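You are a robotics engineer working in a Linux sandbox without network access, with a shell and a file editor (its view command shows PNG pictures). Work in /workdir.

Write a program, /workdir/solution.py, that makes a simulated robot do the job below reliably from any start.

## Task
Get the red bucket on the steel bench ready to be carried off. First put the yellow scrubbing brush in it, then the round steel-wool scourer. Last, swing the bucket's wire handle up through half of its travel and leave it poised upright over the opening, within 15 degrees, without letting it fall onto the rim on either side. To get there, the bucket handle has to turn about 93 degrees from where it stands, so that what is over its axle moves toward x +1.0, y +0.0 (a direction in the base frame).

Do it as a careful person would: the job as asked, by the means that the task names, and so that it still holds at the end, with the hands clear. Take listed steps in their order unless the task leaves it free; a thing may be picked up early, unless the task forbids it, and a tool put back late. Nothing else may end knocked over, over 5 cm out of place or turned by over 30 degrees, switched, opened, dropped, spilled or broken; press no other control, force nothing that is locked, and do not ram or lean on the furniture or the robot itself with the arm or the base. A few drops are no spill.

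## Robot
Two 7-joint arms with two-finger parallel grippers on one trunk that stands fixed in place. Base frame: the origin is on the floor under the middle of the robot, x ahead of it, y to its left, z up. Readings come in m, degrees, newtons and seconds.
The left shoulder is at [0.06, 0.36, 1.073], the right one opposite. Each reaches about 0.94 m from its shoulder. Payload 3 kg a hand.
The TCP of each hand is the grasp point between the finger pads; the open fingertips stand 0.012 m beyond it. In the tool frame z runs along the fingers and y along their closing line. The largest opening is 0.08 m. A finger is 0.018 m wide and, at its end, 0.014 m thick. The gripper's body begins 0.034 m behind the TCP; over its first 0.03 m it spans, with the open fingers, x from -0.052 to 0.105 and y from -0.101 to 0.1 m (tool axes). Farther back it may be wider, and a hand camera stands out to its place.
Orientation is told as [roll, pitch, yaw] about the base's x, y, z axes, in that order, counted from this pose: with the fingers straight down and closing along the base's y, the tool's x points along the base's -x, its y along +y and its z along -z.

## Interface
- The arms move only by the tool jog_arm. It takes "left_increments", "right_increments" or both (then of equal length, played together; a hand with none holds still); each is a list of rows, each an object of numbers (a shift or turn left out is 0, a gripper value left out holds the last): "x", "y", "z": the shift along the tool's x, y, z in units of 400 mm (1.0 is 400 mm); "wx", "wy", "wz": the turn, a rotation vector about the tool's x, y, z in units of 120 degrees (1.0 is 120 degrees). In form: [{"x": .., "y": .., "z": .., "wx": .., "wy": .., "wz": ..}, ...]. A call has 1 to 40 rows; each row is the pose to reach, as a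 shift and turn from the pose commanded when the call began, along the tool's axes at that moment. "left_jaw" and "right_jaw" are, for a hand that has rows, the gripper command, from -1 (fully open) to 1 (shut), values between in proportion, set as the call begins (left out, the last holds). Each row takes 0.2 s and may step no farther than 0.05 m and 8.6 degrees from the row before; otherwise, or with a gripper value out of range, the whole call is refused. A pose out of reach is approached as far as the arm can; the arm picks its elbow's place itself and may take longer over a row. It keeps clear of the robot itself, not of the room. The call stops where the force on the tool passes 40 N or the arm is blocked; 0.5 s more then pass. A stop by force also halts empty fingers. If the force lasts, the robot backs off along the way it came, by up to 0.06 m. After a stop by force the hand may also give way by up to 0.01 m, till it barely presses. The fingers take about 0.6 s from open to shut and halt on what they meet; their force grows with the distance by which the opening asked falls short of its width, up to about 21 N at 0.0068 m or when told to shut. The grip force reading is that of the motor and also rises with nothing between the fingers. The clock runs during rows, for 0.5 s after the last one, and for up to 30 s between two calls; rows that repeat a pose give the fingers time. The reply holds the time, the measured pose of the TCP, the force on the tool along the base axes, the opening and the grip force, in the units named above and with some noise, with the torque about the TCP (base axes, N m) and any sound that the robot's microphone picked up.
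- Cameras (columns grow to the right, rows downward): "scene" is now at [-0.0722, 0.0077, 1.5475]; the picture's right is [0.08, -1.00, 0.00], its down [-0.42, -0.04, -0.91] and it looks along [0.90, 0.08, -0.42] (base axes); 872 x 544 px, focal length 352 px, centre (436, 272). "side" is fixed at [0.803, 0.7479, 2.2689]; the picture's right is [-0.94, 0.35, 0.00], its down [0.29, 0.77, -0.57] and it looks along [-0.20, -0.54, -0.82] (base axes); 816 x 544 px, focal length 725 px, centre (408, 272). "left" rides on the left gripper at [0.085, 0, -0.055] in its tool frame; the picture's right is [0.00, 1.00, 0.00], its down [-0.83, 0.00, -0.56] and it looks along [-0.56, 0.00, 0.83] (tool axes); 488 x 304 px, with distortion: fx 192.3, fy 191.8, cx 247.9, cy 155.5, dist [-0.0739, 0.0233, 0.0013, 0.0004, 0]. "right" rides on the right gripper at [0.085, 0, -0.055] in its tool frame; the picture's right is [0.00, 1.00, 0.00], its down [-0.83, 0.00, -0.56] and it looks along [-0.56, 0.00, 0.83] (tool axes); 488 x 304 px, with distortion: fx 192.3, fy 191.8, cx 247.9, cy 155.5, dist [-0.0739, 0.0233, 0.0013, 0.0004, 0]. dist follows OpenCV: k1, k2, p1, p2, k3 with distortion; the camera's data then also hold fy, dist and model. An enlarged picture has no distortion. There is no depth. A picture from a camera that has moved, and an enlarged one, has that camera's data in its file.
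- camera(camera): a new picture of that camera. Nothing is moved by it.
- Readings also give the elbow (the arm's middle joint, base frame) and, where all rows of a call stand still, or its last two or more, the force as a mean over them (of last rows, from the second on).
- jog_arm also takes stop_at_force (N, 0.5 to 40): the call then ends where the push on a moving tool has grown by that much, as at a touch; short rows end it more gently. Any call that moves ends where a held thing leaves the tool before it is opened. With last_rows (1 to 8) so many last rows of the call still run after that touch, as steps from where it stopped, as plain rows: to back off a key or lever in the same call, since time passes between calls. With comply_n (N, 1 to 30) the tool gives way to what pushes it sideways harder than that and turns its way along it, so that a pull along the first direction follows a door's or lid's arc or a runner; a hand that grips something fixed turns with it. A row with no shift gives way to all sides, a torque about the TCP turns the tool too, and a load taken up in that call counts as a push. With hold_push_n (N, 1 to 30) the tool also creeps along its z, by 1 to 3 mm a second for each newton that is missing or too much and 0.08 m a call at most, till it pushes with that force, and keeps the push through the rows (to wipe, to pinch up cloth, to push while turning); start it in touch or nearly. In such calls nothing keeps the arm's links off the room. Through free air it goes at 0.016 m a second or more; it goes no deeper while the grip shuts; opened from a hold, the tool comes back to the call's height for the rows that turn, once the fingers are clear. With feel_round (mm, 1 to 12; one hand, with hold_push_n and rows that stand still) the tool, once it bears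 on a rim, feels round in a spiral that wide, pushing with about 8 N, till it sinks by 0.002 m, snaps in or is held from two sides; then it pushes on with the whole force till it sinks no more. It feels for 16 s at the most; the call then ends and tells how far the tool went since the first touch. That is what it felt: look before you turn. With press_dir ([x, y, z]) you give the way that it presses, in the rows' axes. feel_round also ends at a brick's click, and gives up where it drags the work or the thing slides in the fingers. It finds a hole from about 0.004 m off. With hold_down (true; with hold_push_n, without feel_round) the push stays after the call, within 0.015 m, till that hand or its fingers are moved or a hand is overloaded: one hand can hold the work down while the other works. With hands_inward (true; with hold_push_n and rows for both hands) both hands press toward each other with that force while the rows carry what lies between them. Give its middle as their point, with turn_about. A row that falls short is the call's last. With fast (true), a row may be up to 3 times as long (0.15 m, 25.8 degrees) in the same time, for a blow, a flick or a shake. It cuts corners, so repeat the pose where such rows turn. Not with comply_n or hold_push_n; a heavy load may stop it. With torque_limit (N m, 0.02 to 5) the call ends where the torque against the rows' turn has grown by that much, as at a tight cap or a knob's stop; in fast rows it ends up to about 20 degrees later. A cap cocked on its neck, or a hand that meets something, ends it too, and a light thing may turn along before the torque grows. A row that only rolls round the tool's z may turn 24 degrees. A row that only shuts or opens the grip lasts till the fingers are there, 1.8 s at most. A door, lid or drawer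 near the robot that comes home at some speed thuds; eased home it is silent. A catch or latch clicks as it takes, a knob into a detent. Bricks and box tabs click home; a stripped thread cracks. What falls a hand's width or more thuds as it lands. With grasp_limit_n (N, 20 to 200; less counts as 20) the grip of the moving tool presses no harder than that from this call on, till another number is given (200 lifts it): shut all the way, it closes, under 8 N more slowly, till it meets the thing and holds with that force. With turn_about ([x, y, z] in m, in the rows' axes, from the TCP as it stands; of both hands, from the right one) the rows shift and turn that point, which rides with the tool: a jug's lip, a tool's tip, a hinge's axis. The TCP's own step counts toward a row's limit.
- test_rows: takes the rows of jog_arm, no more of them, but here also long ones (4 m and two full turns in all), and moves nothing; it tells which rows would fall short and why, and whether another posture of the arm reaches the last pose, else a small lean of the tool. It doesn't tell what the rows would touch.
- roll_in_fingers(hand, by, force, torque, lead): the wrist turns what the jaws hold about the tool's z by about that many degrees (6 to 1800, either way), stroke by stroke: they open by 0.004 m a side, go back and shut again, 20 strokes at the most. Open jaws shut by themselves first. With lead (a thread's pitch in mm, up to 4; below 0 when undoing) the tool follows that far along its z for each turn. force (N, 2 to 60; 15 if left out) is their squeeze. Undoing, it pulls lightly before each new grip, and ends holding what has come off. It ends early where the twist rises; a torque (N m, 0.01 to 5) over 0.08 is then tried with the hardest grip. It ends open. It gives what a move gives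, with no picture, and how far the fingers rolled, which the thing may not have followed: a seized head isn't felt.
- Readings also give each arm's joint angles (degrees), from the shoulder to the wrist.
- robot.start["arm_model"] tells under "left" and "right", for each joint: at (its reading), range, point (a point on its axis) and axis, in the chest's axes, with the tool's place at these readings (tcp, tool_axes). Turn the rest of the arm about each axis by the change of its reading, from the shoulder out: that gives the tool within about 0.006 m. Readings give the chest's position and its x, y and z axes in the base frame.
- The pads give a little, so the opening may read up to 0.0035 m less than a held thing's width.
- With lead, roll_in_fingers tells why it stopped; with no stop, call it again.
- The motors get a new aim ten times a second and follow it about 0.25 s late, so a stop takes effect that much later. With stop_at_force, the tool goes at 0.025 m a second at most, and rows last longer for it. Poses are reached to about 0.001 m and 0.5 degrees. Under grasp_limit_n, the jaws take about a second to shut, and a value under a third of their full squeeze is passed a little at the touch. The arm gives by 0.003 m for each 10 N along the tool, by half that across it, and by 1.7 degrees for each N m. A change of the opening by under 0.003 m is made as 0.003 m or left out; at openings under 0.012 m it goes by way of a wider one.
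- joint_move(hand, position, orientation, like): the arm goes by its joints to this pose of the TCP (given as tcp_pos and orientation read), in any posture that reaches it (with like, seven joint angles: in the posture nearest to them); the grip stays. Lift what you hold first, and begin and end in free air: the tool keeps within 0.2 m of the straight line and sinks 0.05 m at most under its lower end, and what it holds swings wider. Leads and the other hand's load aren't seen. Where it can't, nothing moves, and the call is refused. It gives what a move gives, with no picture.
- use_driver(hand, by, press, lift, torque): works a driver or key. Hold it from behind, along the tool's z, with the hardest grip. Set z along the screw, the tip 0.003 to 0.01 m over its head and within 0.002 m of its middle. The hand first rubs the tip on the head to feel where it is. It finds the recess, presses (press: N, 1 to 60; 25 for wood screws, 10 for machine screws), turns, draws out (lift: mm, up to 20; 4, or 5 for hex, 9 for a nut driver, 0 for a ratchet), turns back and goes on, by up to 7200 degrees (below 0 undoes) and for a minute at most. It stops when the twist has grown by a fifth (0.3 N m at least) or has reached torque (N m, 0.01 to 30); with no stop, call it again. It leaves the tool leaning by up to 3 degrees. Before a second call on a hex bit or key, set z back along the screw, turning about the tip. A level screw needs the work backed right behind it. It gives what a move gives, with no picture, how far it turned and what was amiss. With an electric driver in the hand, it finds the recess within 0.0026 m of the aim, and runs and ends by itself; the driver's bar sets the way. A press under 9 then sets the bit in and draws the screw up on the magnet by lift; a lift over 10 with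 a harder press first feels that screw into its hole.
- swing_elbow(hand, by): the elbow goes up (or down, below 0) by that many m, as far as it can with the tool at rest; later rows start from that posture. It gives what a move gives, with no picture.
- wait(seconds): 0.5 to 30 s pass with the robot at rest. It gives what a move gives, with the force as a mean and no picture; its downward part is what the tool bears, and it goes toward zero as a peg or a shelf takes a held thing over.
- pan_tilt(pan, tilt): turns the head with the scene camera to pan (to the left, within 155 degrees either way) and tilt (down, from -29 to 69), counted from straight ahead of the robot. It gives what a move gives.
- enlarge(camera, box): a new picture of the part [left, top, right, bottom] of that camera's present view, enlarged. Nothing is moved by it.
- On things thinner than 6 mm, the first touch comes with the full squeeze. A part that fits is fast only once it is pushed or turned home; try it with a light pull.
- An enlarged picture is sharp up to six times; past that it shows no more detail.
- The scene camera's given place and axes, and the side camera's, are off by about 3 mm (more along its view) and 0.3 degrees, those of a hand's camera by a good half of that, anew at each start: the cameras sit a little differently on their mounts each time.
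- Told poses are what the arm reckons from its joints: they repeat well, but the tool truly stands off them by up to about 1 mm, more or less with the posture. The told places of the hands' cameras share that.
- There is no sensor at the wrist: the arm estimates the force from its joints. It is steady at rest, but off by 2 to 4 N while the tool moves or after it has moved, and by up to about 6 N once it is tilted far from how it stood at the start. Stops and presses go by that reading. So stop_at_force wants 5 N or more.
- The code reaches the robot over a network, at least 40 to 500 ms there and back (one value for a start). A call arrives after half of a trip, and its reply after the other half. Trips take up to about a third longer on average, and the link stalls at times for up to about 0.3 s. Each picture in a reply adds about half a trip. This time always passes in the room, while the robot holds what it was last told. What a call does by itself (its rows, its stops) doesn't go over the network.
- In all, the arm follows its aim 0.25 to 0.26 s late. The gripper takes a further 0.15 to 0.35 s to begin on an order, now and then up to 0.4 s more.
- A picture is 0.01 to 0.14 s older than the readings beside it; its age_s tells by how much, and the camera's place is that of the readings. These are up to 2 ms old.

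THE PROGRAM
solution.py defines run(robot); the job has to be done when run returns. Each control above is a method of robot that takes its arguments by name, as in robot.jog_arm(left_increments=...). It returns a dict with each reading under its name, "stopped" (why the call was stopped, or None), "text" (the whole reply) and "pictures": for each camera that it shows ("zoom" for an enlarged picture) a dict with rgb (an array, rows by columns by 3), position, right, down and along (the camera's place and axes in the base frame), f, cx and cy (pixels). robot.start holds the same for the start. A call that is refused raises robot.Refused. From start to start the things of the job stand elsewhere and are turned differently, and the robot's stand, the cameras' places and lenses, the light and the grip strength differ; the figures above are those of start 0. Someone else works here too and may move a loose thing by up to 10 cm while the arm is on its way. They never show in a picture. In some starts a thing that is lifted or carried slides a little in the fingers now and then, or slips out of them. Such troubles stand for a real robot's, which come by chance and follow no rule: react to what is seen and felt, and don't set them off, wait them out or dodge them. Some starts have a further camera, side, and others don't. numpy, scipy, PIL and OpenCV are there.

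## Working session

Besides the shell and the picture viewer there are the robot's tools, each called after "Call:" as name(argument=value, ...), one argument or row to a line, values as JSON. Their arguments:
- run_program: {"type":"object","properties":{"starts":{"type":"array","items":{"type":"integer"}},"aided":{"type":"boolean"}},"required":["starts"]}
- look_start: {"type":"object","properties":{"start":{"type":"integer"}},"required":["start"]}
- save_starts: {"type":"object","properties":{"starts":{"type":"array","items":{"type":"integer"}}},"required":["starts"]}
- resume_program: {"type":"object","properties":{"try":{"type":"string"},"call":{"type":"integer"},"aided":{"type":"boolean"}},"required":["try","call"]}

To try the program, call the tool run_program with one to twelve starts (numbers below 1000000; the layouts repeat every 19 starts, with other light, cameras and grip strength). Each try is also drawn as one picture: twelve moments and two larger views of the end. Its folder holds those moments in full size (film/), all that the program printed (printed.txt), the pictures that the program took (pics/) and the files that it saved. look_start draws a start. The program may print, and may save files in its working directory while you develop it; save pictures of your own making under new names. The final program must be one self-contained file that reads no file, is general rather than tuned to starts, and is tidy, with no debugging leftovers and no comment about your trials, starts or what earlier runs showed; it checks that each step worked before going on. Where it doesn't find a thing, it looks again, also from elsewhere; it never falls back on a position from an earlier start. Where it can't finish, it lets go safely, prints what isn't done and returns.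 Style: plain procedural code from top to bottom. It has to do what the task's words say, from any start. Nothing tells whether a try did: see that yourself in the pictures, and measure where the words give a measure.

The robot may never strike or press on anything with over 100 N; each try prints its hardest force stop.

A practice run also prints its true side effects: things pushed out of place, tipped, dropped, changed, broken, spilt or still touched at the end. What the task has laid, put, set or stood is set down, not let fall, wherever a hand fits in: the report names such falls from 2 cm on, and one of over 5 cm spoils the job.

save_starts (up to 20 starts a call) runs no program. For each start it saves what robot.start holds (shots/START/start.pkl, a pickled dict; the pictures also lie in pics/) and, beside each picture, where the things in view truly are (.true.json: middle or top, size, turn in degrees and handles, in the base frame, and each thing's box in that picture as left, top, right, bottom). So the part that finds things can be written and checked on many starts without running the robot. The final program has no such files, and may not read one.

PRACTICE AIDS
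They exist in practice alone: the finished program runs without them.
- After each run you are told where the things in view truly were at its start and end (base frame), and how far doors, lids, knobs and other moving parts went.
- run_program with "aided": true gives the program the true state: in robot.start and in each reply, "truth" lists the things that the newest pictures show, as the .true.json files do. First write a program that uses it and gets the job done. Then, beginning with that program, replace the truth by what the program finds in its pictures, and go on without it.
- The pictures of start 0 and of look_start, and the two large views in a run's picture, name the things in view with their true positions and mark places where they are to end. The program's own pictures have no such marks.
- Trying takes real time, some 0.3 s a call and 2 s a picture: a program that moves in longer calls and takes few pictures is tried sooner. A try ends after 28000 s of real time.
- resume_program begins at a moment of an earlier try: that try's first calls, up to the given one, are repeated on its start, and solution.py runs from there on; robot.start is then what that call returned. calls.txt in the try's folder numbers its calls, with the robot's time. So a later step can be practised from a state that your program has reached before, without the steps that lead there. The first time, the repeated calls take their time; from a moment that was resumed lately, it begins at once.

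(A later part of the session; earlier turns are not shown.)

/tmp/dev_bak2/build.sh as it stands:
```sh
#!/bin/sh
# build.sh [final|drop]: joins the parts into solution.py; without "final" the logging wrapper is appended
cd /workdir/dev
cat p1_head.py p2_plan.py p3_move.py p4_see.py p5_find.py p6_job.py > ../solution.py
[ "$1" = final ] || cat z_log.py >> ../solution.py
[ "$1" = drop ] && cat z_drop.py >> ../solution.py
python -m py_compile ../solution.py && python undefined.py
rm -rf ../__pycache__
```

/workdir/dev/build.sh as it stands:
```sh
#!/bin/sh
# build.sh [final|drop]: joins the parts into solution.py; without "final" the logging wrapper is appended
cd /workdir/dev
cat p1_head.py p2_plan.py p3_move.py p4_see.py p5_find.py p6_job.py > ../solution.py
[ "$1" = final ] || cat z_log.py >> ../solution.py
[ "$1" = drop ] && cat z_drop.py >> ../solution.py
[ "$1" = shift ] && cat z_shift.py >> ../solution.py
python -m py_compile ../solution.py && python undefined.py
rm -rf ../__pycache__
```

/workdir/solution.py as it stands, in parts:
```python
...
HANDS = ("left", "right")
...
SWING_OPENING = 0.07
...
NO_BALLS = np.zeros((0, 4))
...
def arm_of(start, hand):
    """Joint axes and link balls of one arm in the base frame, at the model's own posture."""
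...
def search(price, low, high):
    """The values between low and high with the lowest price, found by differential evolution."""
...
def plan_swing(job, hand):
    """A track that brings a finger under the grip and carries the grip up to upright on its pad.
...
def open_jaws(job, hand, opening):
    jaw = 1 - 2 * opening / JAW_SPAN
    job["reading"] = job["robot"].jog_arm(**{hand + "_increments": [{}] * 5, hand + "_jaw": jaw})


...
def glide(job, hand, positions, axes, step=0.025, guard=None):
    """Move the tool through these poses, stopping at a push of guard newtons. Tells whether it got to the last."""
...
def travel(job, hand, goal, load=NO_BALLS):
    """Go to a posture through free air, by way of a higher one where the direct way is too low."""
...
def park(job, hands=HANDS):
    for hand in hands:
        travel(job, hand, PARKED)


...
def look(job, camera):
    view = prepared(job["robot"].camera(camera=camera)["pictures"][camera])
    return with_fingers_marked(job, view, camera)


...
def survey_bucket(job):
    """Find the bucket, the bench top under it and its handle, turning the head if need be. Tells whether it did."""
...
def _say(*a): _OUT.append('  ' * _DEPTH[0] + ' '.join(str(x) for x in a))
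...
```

View /workdir/viz/a.png

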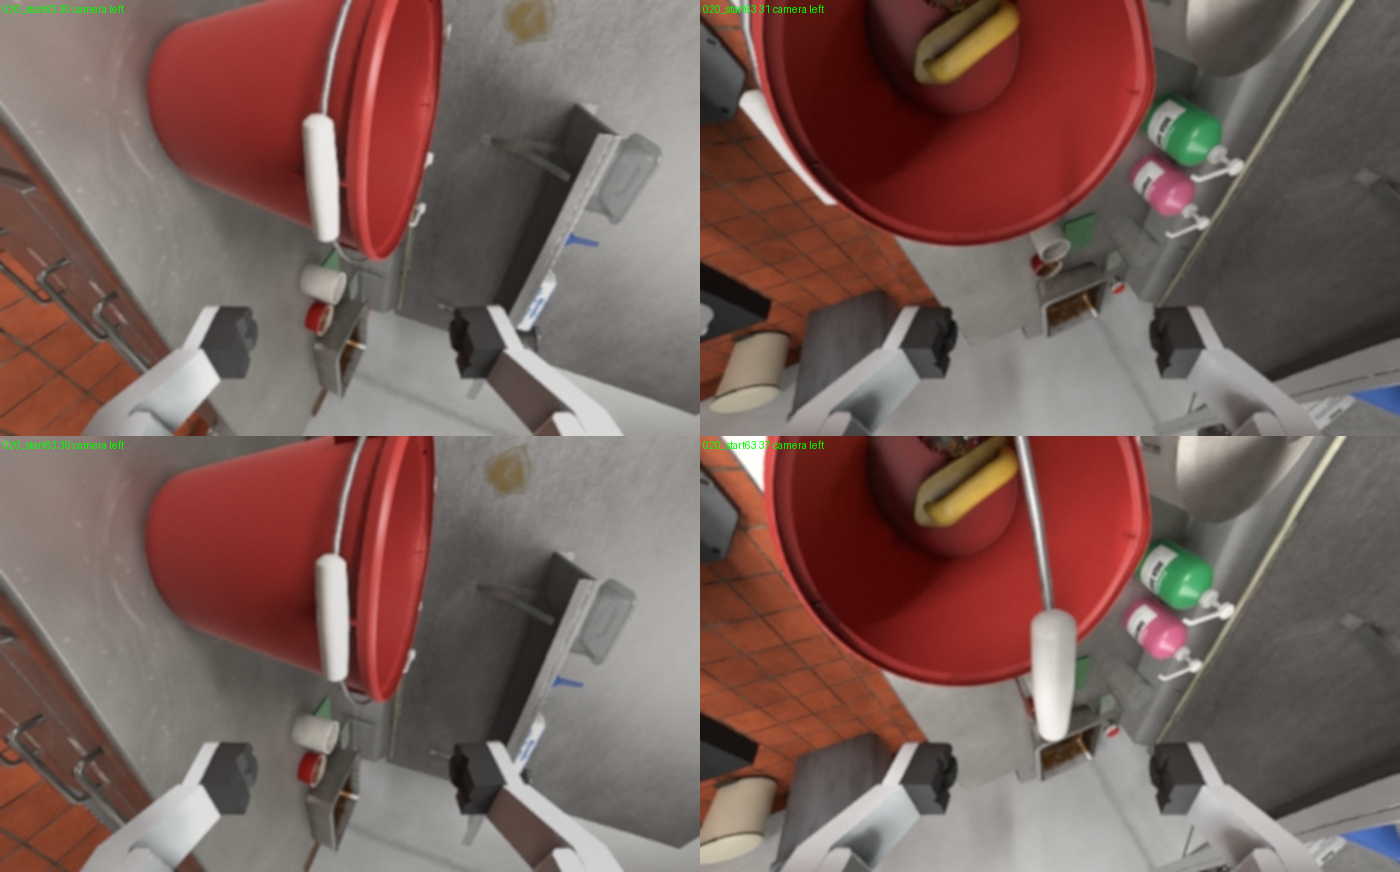

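```bash
cd /workdir; cat > dev/z_swing.py <<'EOF'

# ---- swing harness (dev only): true bucket place plus a staged error, swing step by step
import os
_ERR = ERRORS
def swing_steps(job, track):
    hand = track["hand"]
    for k in range(1, len(track["positions"])):
        ok = glide(job, hand, track["positions"][k:k + 1], track["axes"][k:k + 1], 0.01, guard=15)
        if not ok: _say('not arrived', k)
def _run(robot):
    job = {"robot": robot, "reading": robot.start, "bucket": None, "ridge": NO_BALLS,
           "arms": {hand: arm_of(robot.start, hand) for hand in HANDS}}
    _say(os.getcwd())
    park(job); survey_bucket(job)
    b = job['bucket']; true = np.r_[_TRUTH['bucket']['centre'][:2], 0.855]
    key = round(robot.start['left_tcp_pos'][0], 4)
    err = np.array(_ERR.get(key, _ERR['other'])) / 1000
    _say('KEY', key, 'ERR', err, 'survey error', (b['foot'] - true).round(4))
    b['foot'] = true + err
    track = min((plan_swing(job, hand) for hand in HANDS), key=lambda track: track["price"])
    hand = track['hand']; open_jaws(job, hand, SWING_OPENING); travel(job, hand, track["q"][0])
    _say('tool z', track['axes'][[0, 2, 4, 8, 14], :, 2].round(2).tolist())
    look(job, hand); swing_steps(job, track); robot.wait(seconds=2); look(job, hand); park(job); look(job, 'scene')
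EOF
cat > dev/build_swing.sh <<'EOF'
#!/bin/sh
cd /workdir/dev; ./build.sh; sed "s/= ERRORS/= $1/" z_swing.py >> ../solution.py; python -m py_compile ../solution.py; rm -rf ../__pycache__
EOF
chmod +x dev/build_swing.sh; dev/build_swing.sh "{'other': (-8, 7, 2.8)}"; tail -30 solution.py | head -12
```

```text
unused globals set()
    try: _run(_Robot(robot))
    except Exception:
        _say(traceback.format_exc()); raise
    finally:
        _say('real time', _time.time() - t0)
        open('out.txt', 'w').write('\n'.join(_OUT) + '\n'); pickle.dump(_LOG, open('log.pkl', 'wb'))


# ---- swing harness (dev only): true bucket place plus a staged error, swing step by step
import os
_ERR = {'other': (-8, 7, 2.8)}
def swing_steps(job, track):
```

Call:
run_program(
  starts=[63,44],
  aided=true,
)

```text
start 63: the program ran to its end; ended at 55 s after 30 calls; force stops 0; side effects: none; picture: runs/021_start63/film.png
truly, at the start (base frame, m): scrubbing brush middle [0.747, -0.383, 0.897], turned -6.0 degrees; bucket middle [0.805, 0.099, 0.987], turned -90.0 degrees; steel scourer middle [0.942, 0.395, 0.872], turned 50.0 degrees; bucket handle middle [0.672, 0.099, 1.093], turned to 93.0 degrees (shut 93.0, open -93.0)
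truly, at the end (base frame, m): scrubbing brush middle [0.747, -0.383, 0.897], turned -6.0 degrees; bucket middle [0.81, 0.099, 0.987], turned -90.0 degrees; steel scourer middle [0.942, 0.395, 0.872], turned 50.0 degrees; bucket handle middle [0.677, 0.098, 1.093], turned to 93.0 degrees (shut 93.0, open -93.0)
truly, parts that move: bucket handle turns from 93 (shut) to -93 (open) degrees: 93 at the start, 80.1 to 93 on the way, 93 at the end

start 44: the program ran to its end; ended at 55 s after 30 calls; force stops 0; side effects: none; picture: runs/021_start44/film.png
truly, at the start (base frame, m): scrubbing brush middle [0.747, -0.383, 0.897], turned -6.0 degrees; bucket middle [0.805, 0.099, 0.987], turned -90.0 degrees; steel scourer middle [0.942, 0.395, 0.872], turned 50.0 degrees; bucket handle middle [0.672, 0.099, 1.093], turned to 93.0 degrees (shut 93.0, open -93.0)
truly, at the end (base frame, m): scrubbing brush middle [0.747, -0.383, 0.897], turned -6.0 degrees; bucket middle [0.809, 0.099, 0.987], turned -90.0 degrees; steel scourer middle [0.942, 0.395, 0.872], turned 50.0 degrees; bucket handle middle [0.676, 0.098, 1.093], turned to 93.0 degrees (shut 93.0, open -93.0)
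truly, parts that move: bucket handle turns from 93 (shut) to -93 (open) degrees: 93 at the start, 86.9 to 93 on the way, 93 at the end
```

```bash
cd /workdir; cat runs/021_start63/out.txt | cut -c1-200; echo; grep -E "KEY|tool z|TRUTH bucket|/" runs/021_start44/out.txt | cut -c1-200
```

```text
/workdir/runs/021_start63
   TRUTH scrubbing brush [0.747, -0.383, 0.897] -6.0 0 
   TRUTH bucket [0.805, 0.099, 0.987] -90.0 0 
   TRUTH steel scourer [0.942, 0.395, 0.872] 50.0 0 
   TRUTH bucket handle [0.672, 0.099, 1.093] None None 93.0
#1 t2 joint_move left  [0.4615, 0.5063, 1.3545] F [0.7, -1.9, -0.8] w 0.0799  
#2 t5 joint_move right  [0.4621, -0.5059, 1.3534] F [2.4, -0.9, -0.4] w 0.0799  
survey_bucket...
  spot_bucket <view 0> -> [0.8013, 0.1016, 0.8569]
  fit_bucket (<view 1>, <view 2>, <view 3>) [0.8013, 0.1016, 0.8569] -> [0.8002, 0.1001, 0.8581]
  fit_bucket (<view 0>) [0.8002, 0.1001, 0.8581] -> [0.7997, 0.1014, 0.8581]
  fit_bucket (<view 1>) [0.8002, 0.1001, 0.8581] -> [0.796, 0.1007, 0.8603]
  fit_handle <view 1> [0.796, 0.1007, 0.8603] <(240,)> <(97,)> -> {facing 3.1441, bail 1.6200}
survey_bucket -> True
KEY 0.3483 ERR [-0.008   0.007   0.0028] survey error [-0.0048  0.0011  0.0031]
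plan_swing  left -> {price 0.0168, fault 0.0000, hand left}
plan_swing  right -> {price 0.0421, fault 0.0000, hand right}
#7 t19 jog_arm left 5 [0.4622, 0.5062, 1.3537] F [-0.1, -1.5, -0.2] w 0.07  
#8 t21 joint_move left  [0.5902, 0.413, 1.2873] F [4.0, 1.3, -0.7] w 0.07  
#9 t23 joint_move left  [0.5589, 0.1014, 1.1592] F [3.2, -0.8, 1.8] w 0.07  
tool z [[0.91, 0.04, -0.42], [0.91, 0.04, -0.42], [0.78, -0.0, -0.63], [0.52, -0.08, -0.85], [0.39, -0.19, -0.9]]
#11 t26 jog_arm left 7 [0.6148, 0.1041, 1.1332] F [2.1, 0.9, 1.1] w 0.07  
#12 t28 jog_arm left 5 [0.6553, 0.106, 1.1135] F [2.3, -1.6, 0.1] w 0.07  
   TRUTH bucket [0.807, 0.099, 0.987] -90.0 0 
   TRUTH bucket handle [0.675, 0.099, 1.108] None None 86.5
#13 t30 jog_arm left 3 [0.6624, 0.1056, 1.1377] F [0.5, -1.8, -0.2] w 0.0701  
   TRUTH bucket [0.808, 0.099, 0.987] -90.0 0 
   TRUTH bucket handle [0.677, 0.099, 1.123] None None 80.1
#14 t32 jog_arm left 3 [0.6678, 0.1053, 1.1563] F [0.1, 0.4, -0.5] w 0.0701  
   TRUTH bucket [0.81, 0.099, 0.987] -90.0 0 
   TRUTH bucket handle [0.677, 0.098, 1.093] None None 93.0
#15 t33 jog_arm left 3 [0.6755, 0.1062, 1.1723] F [1.1, -1.4, 0.8] w 0.07  
#16 t34 jog_arm left 2 [0.6855, 0.1052, 1.1895] F [1.3, -2.1, 0.8] w 0.07  
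#17 t36 jog_arm left 2 [0.6979, 0.1059, 1.2033] F [0.1, 0.4, -1.3] w 0.07  
#18 t37 jog_arm left 2 [0.7115, 0.1061, 1.2166] F [-1.3, -0.1, 0.5] w 0.07  
#19 t38 jog_arm left 2 [0.7282, 0.1058, 1.2282] F [0.4, -1.0, 0.9] w 0.07  
#20 t40 jog_arm left 2 [0.7433, 0.106, 1.2387] F [1.7, -1.2, -0.3] w 0.07  
#21 t41 jog_arm left 3 [0.7622, 0.1058, 1.2472] F [-0.2, 1.2, -0.5] w 0.07  
#22 t43 jog_arm left 2 [0.7804, 0.106, 1.2531] F [-0.8, -0.4, 1.4] w 0.07  
#23 t44 jog_arm left 2 [0.7994, 0.1056, 1.2564] F [-0.4, 0.3, 1.7] w 0.07  
#24 t46 jog_arm left 3 [0.8199, 0.1068, 1.2595] F [0.8, -0.7, 1.7] w 0.07  
#25 t47 jog_arm left 2 [0.8058, 0.1054, 1.2546] F [2.0, -2.3, 1.3] w 0.07  
#26 t50 jog_arm left 5 [0.7772, 0.1166, 1.293] F [-1.4, -2.0, 1.2] w 0.07  
#27 t52 wait right  [0.4623, -0.5054, 1.3535] F [1.9, -1.1, 0.9] w 0.0799  
#29 t55 joint_move left  [0.4627, 0.5054, 1.3536] F [0.3, 1.2, 2.7] w 0.07  
real time 53.87573480606079

/workdir/runs/021_start44
   TRUTH bucket [0.805, 0.099, 0.987] -90.0 0 
   TRUTH bucket handle [0.672, 0.099, 1.093] None None 93.0
KEY 0.2812 ERR [-0.008   0.007   0.0028] survey error [-0.0011  0.0021 -0.0024]
tool z [[0.9, 0.03, -0.43], [0.9, 0.03, -0.43], [0.77, -0.01, -0.63], [0.52, -0.08, -0.85], [0.39, -0.2, -0.9]]
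   TRUTH bucket [0.807, 0.099, 0.987] -90.0 0 
   TRUTH bucket handle [0.674, 0.099, 1.107] None None 86.9
   TRUTH bucket [0.809, 0.099, 0.987] -90.0 0 
   TRUTH bucket handle [0.676, 0.098, 1.093] None None 93.0
```

```bash
cd /workdir; python - <<'EOF'
s=open('dev/z_swing.py').read()
s=s.replace("key = round(robot.start['left_tcp_pos'][0], 4)","key = int(os.getcwd().split('start')[-1])")
s=s.replace("_ERR.get(key, _ERR['other'])","_ERR[key]")
open('dev/z_swing.py','w').write(s)
EOF
dev/build_swing.sh "{6:(4,0,0), 25:(8,0,0), 44:(12,0,0), 63:(16,0,0), 1:(8,0,-5), 20:(8,0,5), 39:(-4,0,4), 58:(12,0,-5)}"
cat > dev/sw.sh <<'EOF'
#!/bin/sh
for d in /workdir/runs/$1_start*; do echo "$(basename $d) $(grep KEY $d/out.txt | cut -c1-90)"; grep -E "TRUTH bucket|!!|not arrived" $d/out.txt | awk '/handle/{printf "%s ", $NF; next} /TRUTH bucket/{printf "(%s%s%s t%s) ", $3,$4,$5,$7; next} {printf "<%s> ", $0}'; echo; done
EOF
chmod +x dev/sw.sh
```

```text
unused globals set()
```

Call:
run_program(
  starts=[6,25,44,63,1,20,39,58],
  aided=true,
)

```text
start 6: the program ran to its end; ended at 65 s after 30 calls; force stops 0; side effects: none; picture: runs/022_start6/film.png
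truly, at the start (base frame, m): scrubbing brush middle [0.747, -0.383, 0.897], turned -6.0 degrees; bucket middle [0.805, 0.099, 0.987], turned -90.0 degrees; steel scourer middle [0.942, 0.395, 0.872], turned 50.0 degrees; bucket handle middle [0.672, 0.099, 1.093], turned to 93.0 degrees (shut 93.0, open -93.0)
truly, at the end (base frame, m): scrubbing brush middle [0.747, -0.383, 0.897], turned -6.0 degrees; bucket middle [0.895, 0.084, 0.987], turned -93.0 degrees; steel scourer middle [0.942, 0.395, 0.872], turned 50.0 degrees; bucket handle middle [0.763, 0.09, 1.093], turned to 93.0 degrees (shut 93.0, open -93.0)
truly, parts that move: bucket handle turns from 93 (shut) to -93 (open) degrees: 93 at the start, 93 to 93 on the way, 93 at the end

start 25: the program ran to its end; ended at 59 s after 30 calls; force stops 0; side effects: none; picture: runs/022_start25/film.png
truly, at the start (base frame, m): scrubbing brush middle [0.747, -0.383, 0.897], turned -6.0 degrees; bucket middle [0.805, 0.099, 0.987], turned -90.0 degrees; steel scourer middle [0.942, 0.395, 0.872], turned 50.0 degrees; bucket handle middle [0.672, 0.099, 1.093], turned to 93.0 degrees (shut 93.0, open -93.0)
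truly, at the end (base frame, m): scrubbing brush middle [0.747, -0.383, 0.897], turned -6.0 degrees; bucket middle [0.811, 0.1, 0.987], turned -91.0 degrees; steel scourer middle [0.942, 0.395, 0.872], turned 50.0 degrees; bucket handle middle [0.813, 0.1, 1.233], turned to -0.5 degrees (shut 93.0, open -93.0)
truly, parts that move: bucket handle turns from 93 (shut) to -93 (open) degrees: 93 at the start, -0.5 to 93 on the way, -0.5 at the end

start 44: the program ran to its end; ended at 60 s after 30 calls; force stops 0; side effects: none; picture: runs/022_start44/film.png
truly, at the start (base frame, m): scrubbing brush middle [0.747, -0.383, 0.897], turned -6.0 degrees; bucket middle [0.805, 0.099, 0.987], turned -90.0 degrees; steel scourer middle [0.942, 0.395, 0.872], turned 50.0 degrees; bucket handle middle [0.672, 0.099, 1.093], turned to 93.0 degrees (shut 93.0, open -93.0)
truly, at the end (base frame, m): scrubbing brush middle [0.747, -0.383, 0.897], turned -6.0 degrees; bucket middle [0.815, 0.1, 0.987], turned -90.0 degrees; steel scourer middle [0.942, 0.395, 0.872], turned 50.0 degrees; bucket handle middle [0.817, 0.1, 1.233], turned to -1.1 degrees (shut 93.0, open -93.0)
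truly, parts that move: bucket handle turns from 93 (shut) to -93 (open) degrees: 93 at the start, -1.1 to 93 on the way, -1.1 at the end

start 63: the program ran to its end; ended at 62 s after 30 calls; force stops 0; side effects: none; picture: runs/022_start63/film.png
truly, at the start (base frame, m): scrubbing brush middle [0.747, -0.383, 0.897], turned -6.0 degrees; bucket middle [0.805, 0.099, 0.987], turned -90.0 degrees; steel scourer middle [0.942, 0.395, 0.872], turned 50.0 degrees; bucket handle middle [0.672, 0.099, 1.093], turned to 93.0 degrees (shut 93.0, open -93.0)
truly, at the end (base frame, m): scrubbing brush middle [0.747, -0.383, 0.897], turned -6.0 degrees; bucket middle [0.814, 0.155, 0.987], turned -84.0 degrees; steel scourer middle [0.942, 0.395, 0.872], turned 50.0 degrees; bucket handle middle [0.814, 0.155, 1.233], turned to -0.1 degrees (shut 93.0, open -93.0)
truly, parts that move: bucket handle turns from 93 (shut) to -93 (open) degrees: 93 at the start, -0.1 to 93 on the way, -0.1 at the end

start 1: the program ran to its end; ended at 66 s after 30 calls; force stops 0; side effects: none; picture: runs/022_start1/film.png
truly, at the start (base frame, m): scrubbing brush middle [0.854, -0.456, 0.897], turned 71.0 degrees; bucket middle [0.855, -0.051, 0.987], turned -90.0 degrees; steel scourer middle [0.748, 0.215, 0.872], turned -16.0 degrees; bucket handle middle [0.722, -0.051, 1.093], turned to 93.0 degrees (shut 93.0, open -93.0)
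truly, at the end (base frame, m): scrubbing brush middle [0.854, -0.456, 0.897], turned 71.0 degrees; bucket middle [0.863, -0.051, 0.987], turned -90.0 degrees; steel scourer middle [0.748, 0.215, 0.872], turned -16.0 degrees; bucket handle middle [0.861, -0.051, 1.233], turned to 1.0 degrees (shut 93.0, open -93.0)
truly, parts that move: bucket handle turns from 93 (shut) to -93 (open) degrees: 93 at the start, 1 to 93 on the way, 1 at the end

start 20: the program ran to its end; ended at 59 s after 30 calls; force stops 0; side effects: none; picture: runs/022_start20/film.png
truly, at the start (base frame, m): scrubbing brush middle [0.854, -0.456, 0.897], turned 71.0 degrees; bucket middle [0.855, -0.051, 0.987], turned -90.0 degrees; steel scourer middle [0.748, 0.215, 0.872], turned -16.0 degrees; bucket handle middle [0.722, -0.051, 1.093], turned to 93.0 degrees (shut 93.0, open -93.0)
truly, at the end (base frame, m): scrubbing brush middle [0.854, -0.456, 0.897], turned 71.0 degrees; bucket middle [0.865, -0.052, 0.987], turned -89.0 degrees; steel scourer middle [0.748, 0.215, 0.872], turned -16.0 degrees; bucket handle middle [0.868, -0.052, 1.233], turned to -1.2 degrees (shut 93.0, open -93.0)
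truly, parts that move: bucket handle turns from 93 (shut) to -93 (open) degrees: 93 at the start, -1.2 to 93 on the way, -1.2 at the end

start 39: the program ran to its end; ended at 60 s after 30 calls; force stops 0; side effects: none; picture: runs/022_start39/film.png
truly, at the start (base frame, m): scrubbing brush middle [0.854, -0.456, 0.897], turned 71.0 degrees; bucket middle [0.855, -0.051, 0.987], turned -90.0 degrees; steel scourer middle [0.748, 0.215, 0.872], turned -16.0 degrees; bucket handle middle [0.722, -0.051, 1.093], turned to 93.0 degrees (shut 93.0, open -93.0)
truly, at the end (base frame, m): scrubbing brush middle [0.854, -0.456, 0.897], turned 71.0 degrees; bucket middle [0.856, -0.051, 0.987], turned -90.0 degrees; steel scourer middle [0.748, 0.215, 0.872], turned -16.0 degrees; bucket handle middle [0.855, -0.051, 1.233], turned to 0.6 degrees (shut 93.0, open -93.0)
truly, parts that move: bucket handle turns from 93 (shut) to -93 (open) degrees: 93 at the start, 0.6 to 93 on the way, 0.6 at the end

start 58: the program ran to its end; ended at 61 s after 30 calls; force stops 0; side effects: none; picture: runs/022_start58/film.png
truly, at the start (base frame, m): scrubbing brush middle [0.854, -0.456, 0.897], turned 71.0 degrees; bucket middle [0.855, -0.051, 0.987], turned -90.0 degrees; steel scourer middle [0.748, 0.215, 0.872], turned -16.0 degrees; bucket handle middle [0.722, -0.051, 1.093], turned to 93.0 degrees (shut 93.0, open -93.0)
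truly, at the end (base frame, m): scrubbing brush middle [0.854, -0.456, 0.897], turned 71.0 degrees; bucket middle [0.866, -0.052, 0.987], turned -89.0 degrees; steel scourer middle [0.748, 0.215, 0.872], turned -16.0 degrees; bucket handle middle [0.863, -0.052, 1.233], turned to 1.3 degrees (shut 93.0, open -93.0)
truly, parts that move: bucket handle turns from 93 (shut) to -93 (open) degrees: 93 at the start, 1.3 to 93 on the way, 1.3 at the end
```

```bash
cd /workdir; dev/sw.sh 022
```

```text
022_start1 KEY 1 ERR [ 0.008  0.    -0.005] survey error [-0.0006  0.003   0.0019]
([0.855,-0.051,0.987] t0) 93.0 ([0.856,-0.051,0.987] t0) 84.9 ([0.86,-0.051,0.987] t0) 78.3 ([0.863,-0.051,0.987] t0) 70.7 62.8 55.3 ([0.863,-0.051,0.988] t0) 47.4 ([0.863,-0.051,0.987] t0) 39.8 31.9 24.0 16.7 8.6 1.0 
022_start20 KEY 20 ERR [0.008 0.    0.005] survey error [ 0.0004 -0.0027  0.0002]
([0.855,-0.051,0.987] t0) 93.0 ([0.863,-0.051,0.987] t0) 93.0 ([0.864,-0.051,0.987] t0) 83.1 ([0.865,-0.052,0.987] t0) 75.8 68.1 60.7 53.0 45.8 38.0 30.2 22.2 14.4 6.4 -1.2 
022_start25 KEY 25 ERR [0.008 0.    0.   ] survey error [ 0.0036 -0.0007  0.0001]
([0.805,0.099,0.987] t0) 93.0 ([0.806,0.1,0.987] t0) 83.6 ([0.81,0.1,0.987] t0) 76.7 ([0.811,0.1,0.987] t0) 68.9 61.4 53.6 46.2 38.3 30.4 22.9 14.8 6.8 -0.5 
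022_start39 KEY 39 ERR [-0.004  0.     0.004] survey error [ 0.0012 -0.0002 -0.0013]
([0.855,-0.051,0.987] t0) 93.0 84.3 ([0.856,-0.051,0.987] t0) 77.0 69.7 62.3 54.6 47.3 39.5 31.7 23.7 16.4 7.9 0.6 
022_start44 KEY 44 ERR [0.012 0.    0.   ] survey error [-0.0011  0.0021 -0.0023]
([0.805,0.099,0.987] t0) 93.0 ([0.806,0.099,0.987] t0) 93.0 ([0.807,0.1,0.987] t0) 83.2 ([0.813,0.1,0.987] t0) 76.5 ([0.815,0.1,0.987] t0) 68.7 61.2 53.6 45.8 37.8 30.2 22.2 14.7 6.5 -1.1 
022_start58 KEY 58 ERR [ 0.012  0.    -0.005] survey error [ 0.0018  0.0005 -0.0031]
([0.855,-0.051,0.987] t0) 93.0 ([0.857,-0.051,0.987] t0) 93.0 ([0.859,-0.051,0.987] t0) 85.1 ([0.866,-0.051,0.987] t0) 77.9 ([0.866,-0.052,0.987] t0) 70.6 63.0 54.9 ([0.866,-0.051,0.987] t0) 47.0 ([0.866,-0.052,0.987] t0) 39.7 31.3 24.1 16.1 8.6 1.4 1.3 
022_start6 KEY 6 ERR [0.004 0.    0.   ] survey error [ 0.0009  0.0039 -0.0036]
([0.805,0.099,0.987] t0) 93.0 ([0.895,0.084,0.987] t0) 93.0 
022_start63 KEY 63 ERR [0.016 0.    0.   ] survey error [-0.0049  0.0011  0.0032]
([0.805,0.099,0.987] t0) 93.0 ([0.812,0.155,0.987] t0) 93.0 ([0.813,0.155,0.987] t0) 84.6 76.7 ([0.814,0.155,0.987] t0) 68.8 61.3 53.3 45.8 38.1 30.5 ([0.814,0.155,0.988] t0) 23.2 ([0.814,0.155,0.987] t0) 16.1 8.7 -0.1 
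```

```bash
cd /workdir; sed -n 15,40p runs/022_start6/out.txt | cut -c1-200; echo; sed -n 15,36p runs/022_start63/out.txt | cut -c1-200; tail -3 solution.py
```

```text
KEY 6 ERR [0.004 0.    0.   ] survey error [ 0.0009  0.0039 -0.0036]
plan_swing  left -> {price 0.0161, fault 0.0000, hand left}
plan_swing  right -> {price 0.0890, fault 0.0020, hand right}
#7 t21 jog_arm left 5 [0.4624, 0.506, 1.3535] F [0.2, 2.1, 0.5] w 0.0701  
#8 t28 joint_move left  [0.707, 0.5555, 1.2103] F [0.6, 0.8, -0.8] w 0.0701  
#9 t31 joint_move left  [0.5687, 0.0946, 1.1538] F [0.6, 2.2, 0.8] w 0.0701  
tool z [[0.92, 0.03, -0.39], [0.92, 0.03, -0.39], [0.8, -0.02, -0.6], [0.55, -0.11, -0.83], [0.43, -0.24, -0.87]]
   TRUTH bucket [0.895, 0.084, 0.987] -93.0 0 
   TRUTH bucket handle [0.763, 0.09, 1.093] None None 93.0
#11 t35 jog_arm left 7 [0.6243, 0.0955, 1.1308] F [0.6, 2.9, 0.4] w 0.0701  
#12 t37 jog_arm left 5 [0.6673, 0.0974, 1.1124] F [-1.3, 2.6, 1.6] w 0.0701  
#13 t39 jog_arm left 3 [0.6734, 0.0973, 1.137] F [0.2, 0.6, 1.3] w 0.0701  
#14 t40 jog_arm left 3 [0.6794, 0.0986, 1.1546] F [-0.3, 1.2, 0.0] w 0.0701  
#15 t42 jog_arm left 3 [0.6867, 0.0976, 1.1714] F [-1.1, 1.4, 0.5] w 0.0701  
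#16 t43 jog_arm left 2 [0.6979, 0.0974, 1.1884] F [0.4, 1.7, 1.0] w 0.0701  
#17 t44 jog_arm left 2 [0.7094, 0.0978, 1.2016] F [-0.4, 1.5, 0.8] w 0.0701  
#18 t46 jog_arm left 2 [0.7238, 0.0976, 1.2149] F [-0.5, 2.0, -0.1] w 0.0701  
#19 t48 jog_arm left 2 [0.7389, 0.0987, 1.2274] F [-0.7, 1.2, 0.2] w 0.0701  
#20 t49 jog_arm left 2 [0.7564, 0.0982, 1.2368] F [-0.1, 1.7, 0.4] w 0.0701  
#21 t50 jog_arm left 2 [0.7741, 0.0988, 1.2453] F [-0.6, 3.4, -1.2] w 0.0701  
#22 t52 jog_arm left 2 [0.7913, 0.0981, 1.2515] F [-0.7, 1.3, 0.8] w 0.0701  
#23 t53 jog_arm left 3 [0.8121, 0.0999, 1.2554] F [-0.7, 2.1, 0.4] w 0.0701  
#24 t55 jog_arm left 2 [0.8303, 0.0992, 1.2569] F [-0.1, 0.2, 0.9] w 0.0701  
#25 t56 jog_arm left 2 [0.8177, 0.0996, 1.2517] F [-0.9, 0.6, 0.1] w 0.0701  
#26 t59 jog_arm left 5 [0.7869, 0.1104, 1.2887] F [0.3, 2.2, 0.8] w 0.0701  
#27 t61 wait right  [0.4619, -0.5062, 1.3536] F [0.9, 0.5, 2.3] w 0.08  

KEY 63 ERR [0.016 0.    0.   ] survey error [-0.0049  0.0011  0.0032]
plan_swing  left -> {price 0.0184, fault 0.0000, hand left}
plan_swing  right -> {price 0.4117, fault 0.0175, hand right}
#7 t20 jog_arm left 5 [0.4616, 0.5061, 1.3537] F [0.8, -1.8, -0.2] w 0.07  
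#8 t27 joint_move left  [0.7248, 0.5254, 1.2295] F [0.4, -0.2, -0.9] w 0.07  
#9 t30 joint_move left  [0.5794, 0.0962, 1.1518] F [2.9, -2.2, 1.5] w 0.07  
tool z [[0.93, 0.02, -0.37], [0.93, 0.02, -0.37], [0.81, -0.03, -0.59], [0.57, -0.12, -0.81], [0.47, -0.25, -0.85]]
   TRUTH bucket [0.812, 0.155, 0.987] -84.0 0 
   TRUTH bucket handle [0.68, 0.142, 1.093] None None 93.0
#11 t33 jog_arm left 7 [0.6363, 0.0981, 1.1276] F [1.9, 0.2, 1.5] w 0.07  
#12 t36 jog_arm left 5 [0.6792, 0.0987, 1.1116] F [1.9, -0.4, 0.1] w 0.07  
   TRUTH bucket [0.813, 0.155, 0.987] -84.0 0 
   TRUTH bucket handle [0.681, 0.142, 1.113] None None 84.6
#13 t37 jog_arm left 3 [0.685, 0.0991, 1.1352] F [0.5, -0.8, -1.4] w 0.0701  
   TRUTH bucket handle [0.685, 0.142, 1.131] None None 76.7
#14 t39 jog_arm left 3 [0.6902, 0.0983, 1.1536] F [1.7, -1.3, -0.7] w 0.0701  
   TRUTH bucket [0.814, 0.155, 0.987] -84.0 0 
   TRUTH bucket handle [0.69, 0.142, 1.148] None None 68.8
#15 t40 jog_arm left 3 [0.6985, 0.099, 1.1713] F [1.7, -2.2, -1.0] w 0.0701  
   TRUTH bucket handle [0.698, 0.143, 1.164] None None 61.3
#16 t42 jog_arm left 2 [0.7078, 0.0991, 1.1873] F [-0.4, 1.1, -1.0] w 0.0701  
   TRUTH bucket handle [0.708, 0.144, 1.179] None None 53.3
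    hand = track['hand']; open_jaws(job, hand, SWING_OPENING); travel(job, hand, track["q"][0])
    _say('tool z', track['axes'][[0, 2, 4, 8, 14], :, 2].round(2).tolist())
    look(job, hand); swing_steps(job, track); robot.wait(seconds=2); look(job, hand); park(job); look(job, 'scene')
```

View /workdir/runs/022_start6/film.png

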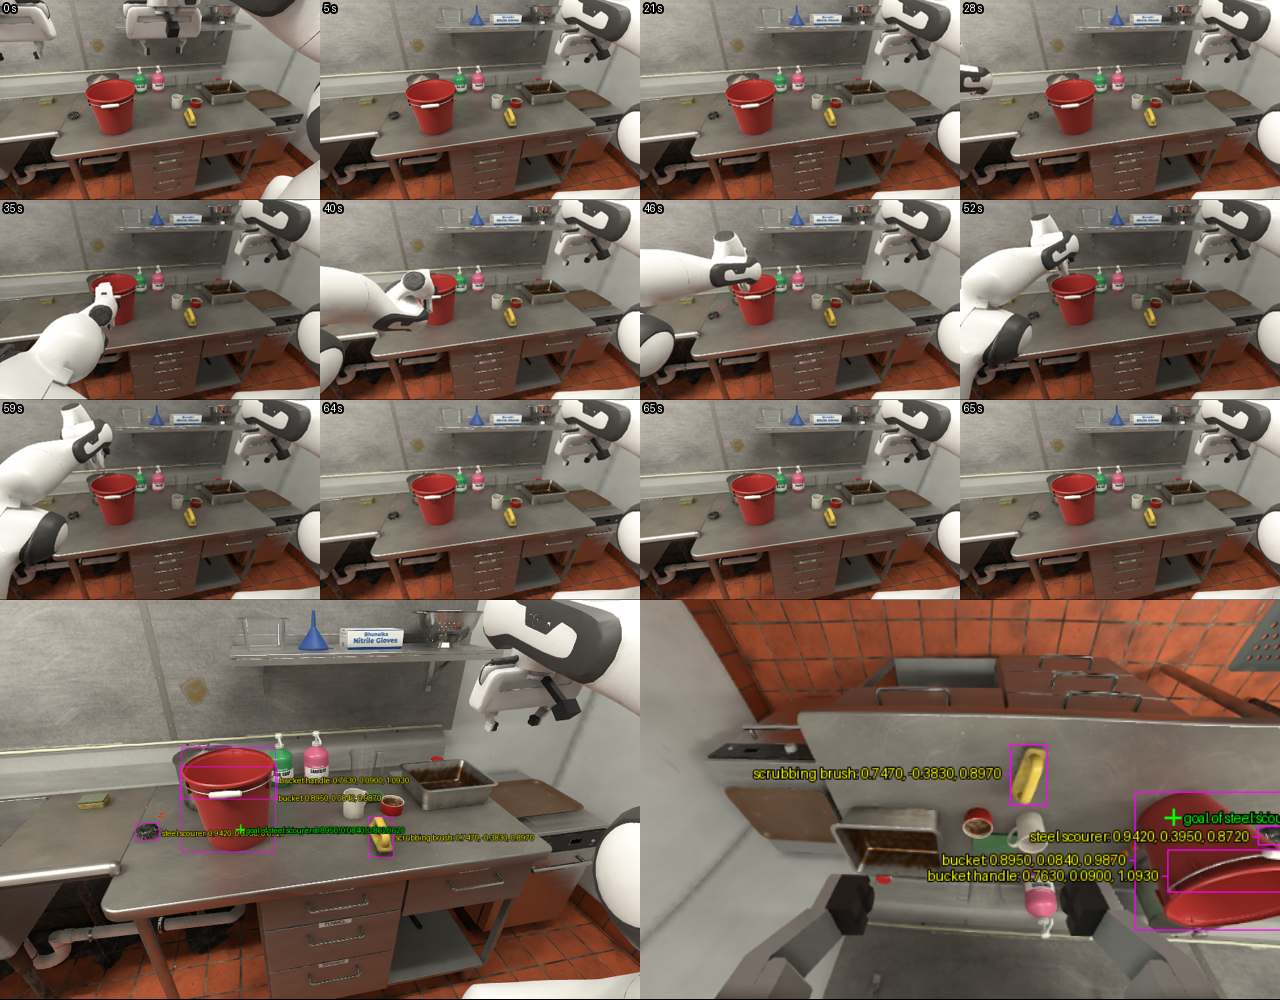

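```bash
cd /workdir; dev/build.sh final; cat > dev/t_err.py <<'EOF'
import glob,re,numpy as np
np.set_printoptions(precision=1,suppress=True,linewidth=200)
E=[]
for f in sorted(glob.glob('/workdir/runs/*/out.txt')):
    L=open(f).read().split('\n'); true=None; inraise=False; first=None; lastfit=None; hand=None
    for l in L:
        m=re.search(r'TRUTH bucket \[([-\d.]+), ([-\d.]+)',l)
        if m: true=np.array([float(m[1]),float(m[2]),0.855])
        if l.startswith('raise_handle...'): inraise=True
        m=re.search(r'joint_move (\w+)',l)
        if m: hand=m[1]
        m=re.search(r'fit_bucket \(<view \d+>\) (\[.*?\]) -> (\[.*?\])',l)
        if m: lastfit=(np.array(eval(m[1])),np.array(eval(m[2])))
        m=re.search(r'fit_handle <view (\d+)> (\[.*?\]) <\(40,\)> <\(60,\)>',l)
        if m and inraise and true is not None:
            e=[(np.array(eval(m[2]))-true)*1000,(lastfit[0]-true)*1000,(lastfit[1]-true)*1000]
            print(f.split('/')[-2].ljust(14),hand.ljust(5),'view',m[1],'used',e[0],'before',e[1][:2],'this view',e[2][:2]); E.append(np.r_[e[0],e[1][:2],e[2][:2]]); break
E=np.array(E); print(len(E),'mean',E.mean(0),'sd',E.std(0))
EOF
python dev/t_err.py
```

```text
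unused globals set()
007_start2     left  view 30 used [0.5 1.1 1.2] before [0.9 1.7] this view [0.2 0.7]
008_start11    left  view 30 used [-1.2 -2.2  1.8] before [ 0.3 -2. ] this view [-2.  -2.4]
008_start12    right view 33 used [-1.5 -1.   0.9] before [-0.3 -0.1] this view [-2.  -1.5]
008_start13    left  view 32 used [-1.4  1.1  1. ] before [-0.6  0.4] this view [-1.8  1.4]
008_start4     right view 35 used [-1.  -2.1 -0.3] before [ 1.9 -2.8] this view [-2.4 -1.7]
008_start5     left  view 32 used [ 2.8  0.2 -5.5] before [-1.5 -0.1] this view [5.  0.3]
008_start9     left  view 32 used [-0.8  0.  -0.9] before [-1.2 -1.9] this view [-0.6  0.9]
009_start14    left  view 30 used [-4.4  1.7  4.4] before [-2.3  1.4] this view [-5.5  1.8]
009_start15    right view 32 used [ 1.  -1.5 -2. ] before [ 3.8 -1.3] this view [-0.4 -1.6]
009_start16    left  view 32 used [-1.4  1.4  0. ] before [-1.1 -0.4] this view [-1.5  2.3]
009_start17    left  view 35 used [-3.1  4.5 -0.6] before [-2.8  2.2] this view [-3.3  5.7]
009_start18    left  view 30 used [-1.3  4.   0.2] before [-1.2  3.9] this view [-1.4  4. ]
009_start19    left  view 36 used [ 3.4 -0.3 -3.6] before [ 1. -1.] this view [4.7 0. ]
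009_start22    left  view 30 used [-5.3  1.1  2.3] before [-4.  -1.2] this view [-6.   2.3]
009_start25    left  view 30 used [-1.3  0.6  0.1] before [-1.8 -1.5] this view [-1.1  1.7]
009_start26    left  view 33 used [-2.8  3.1  3.7] before [-2.7  6.9] this view [-2.9  1.1]
009_start27    left  view 34 used [-1.1  0.7  1.9] before [ 0.2 -0.4] this view [-1.8  1.2]
009_start29    left  view 30 used [-3.4  2.1  3.4] before [-1.7  0.6] this view [-4.3  2.9]
011_start20    right view 35 used [-3.  -0.9  0.2] before [-1.3 -0.5] this view [-3.8 -1.1]
011_start27    left  view 30 used [-1.7  1.5  1.8] before [-0.1  1.1] this view [-2.5  1.8]
011_start30    left  view 30 used [ 0.7 -0.7 -1.4] before [-0.4 -1.5] this view [ 1.2 -0.3]
011_start31    right view 33 used [-3.7 -0.9 -0.1] before [-4.5 -1.7] this view [-3.2 -0.6]
011_start32    left  view 30 used [ 1.4  0.5 -2.4] before [-0.9  0.1] this view [2.6 0.7]
011_start33    left  view 35 used [-2.4  4.   2.1] before [-1.9  2.7] this view [-2.6  4.6]
011_start34    right view 30 used [-1.7 -2.1  2.1] before [-0.7 -0.2] this view [-2.2 -3. ]
011_start35    left  view 30 used [-0.8  0.7  0.9] before [ 0.9 -0.8] this view [-1.7  1.4]
011_start36    right view 36 used [ 0.2  1.4 -1.5] before [ 3.7 -0.4] this view [-1.5  2.4]
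011_start37    left  view 30 used [-1.2 -1.5 -1.3] before [-1.5 -1.6] this view [-1.1 -1.4]
011_start39    right view 30 used [-2.5 -1.9 -1.4] before [-2.1 -1.5] this view [-2.6 -2.1]
011_start48    left  view 35 used [-0.2 -0.4 -1.8] before [-0.4 -0.1] this view [-0.1 -0.6]
013_start42    right view 50 used [ 0.4 -1.  -2.8] before [-0.5 -3. ] this view [0.8 0. ]
015_start40    left  view 38 used [-2.   5.3  5.5] before [0.1 5.1] this view [-3.   5.5]
015_start43    left  view 38 used [ 0.9  3.1 -1.7] before [0.7 2. ] this view [1.  3.6]
015_start44    left  view 40 used [ 0.5  3.7 -2.2] before [-1.5  1.8] this view [1.5 4.7]
015_start45    left  view 38 used [-1.3  3.5  0.1] before [0.3 0.1] this view [-2.1  5.1]
015_start46    left  view 40 used [-1.6  0.4  1.3] before [-0.3 -0.9] this view [-2.2  1. ]
015_start47    left  view 38 used [-1.3  0.8  1.8] before [ 0.7 -1.4] this view [-2.2  1.9]
016_start33    left  view 58 used [-2.5  4.2  2.2] before [-2.4  3.4] this view [-2.6  4.6]
016_start40    left  view 48 used [-4.5  5.8  5.6] before [-1.5  5.4] this view [-6.   6.1]
016_start43    left  view 57 used [ 0.9  3.8 -1.7] before [1.5 2.9] this view [0.7 4.3]
016_start44    left  view 59 used [ 0.5  4.1 -2.3] before [-1.3  2.4] this view [1.4 5. ]
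016_start46    left  view 48 used [-2.5  0.9  1.2] before [-1.4 -0.7] this view [-3.   1.7]
018_start44    left  view 37 used [ 0.7  4.1 -2.3] before [-0.4  2.8] this view [1.2 4.8]
018_start50    right view 37 used [-2.4  0.9 -1.6] before [-2.2 -1.6] this view [-2.5  2.1]
018_start52    left  view 36 used [ 1.7 -0.5  0.6] before [1.5 0.1] this view [ 1.8 -0.8]
018_start54    left  view 37 used [ 1.  -1.4 -1.7] before [-1.7 -2.2] this view [ 2.4 -0.9]
018_start58    right view 36 used [-1.   2.8 -3. ] before [-5.4 -0.9] this view [1.2 4.6]
018_start60    left  view 36 used [ 0.8  2.5 -1.7] before [ 1.6 -0.2] this view [0.3 3.9]
020_start63    left  view 30 used [-8.1  7.4  2.8] before [-4.4  2.7] this view [-9.9  9.8]
020_start65    left  view 33 used [ 4.8  2.7 -4.8] before [1.8 1.1] this view [6.3 3.4]
50 mean [-1.   1.3  0.  -0.7  0.4 -1.2  1.8] sd [2.2 2.3 2.4 1.9 2.2 2.9 2.6]
```

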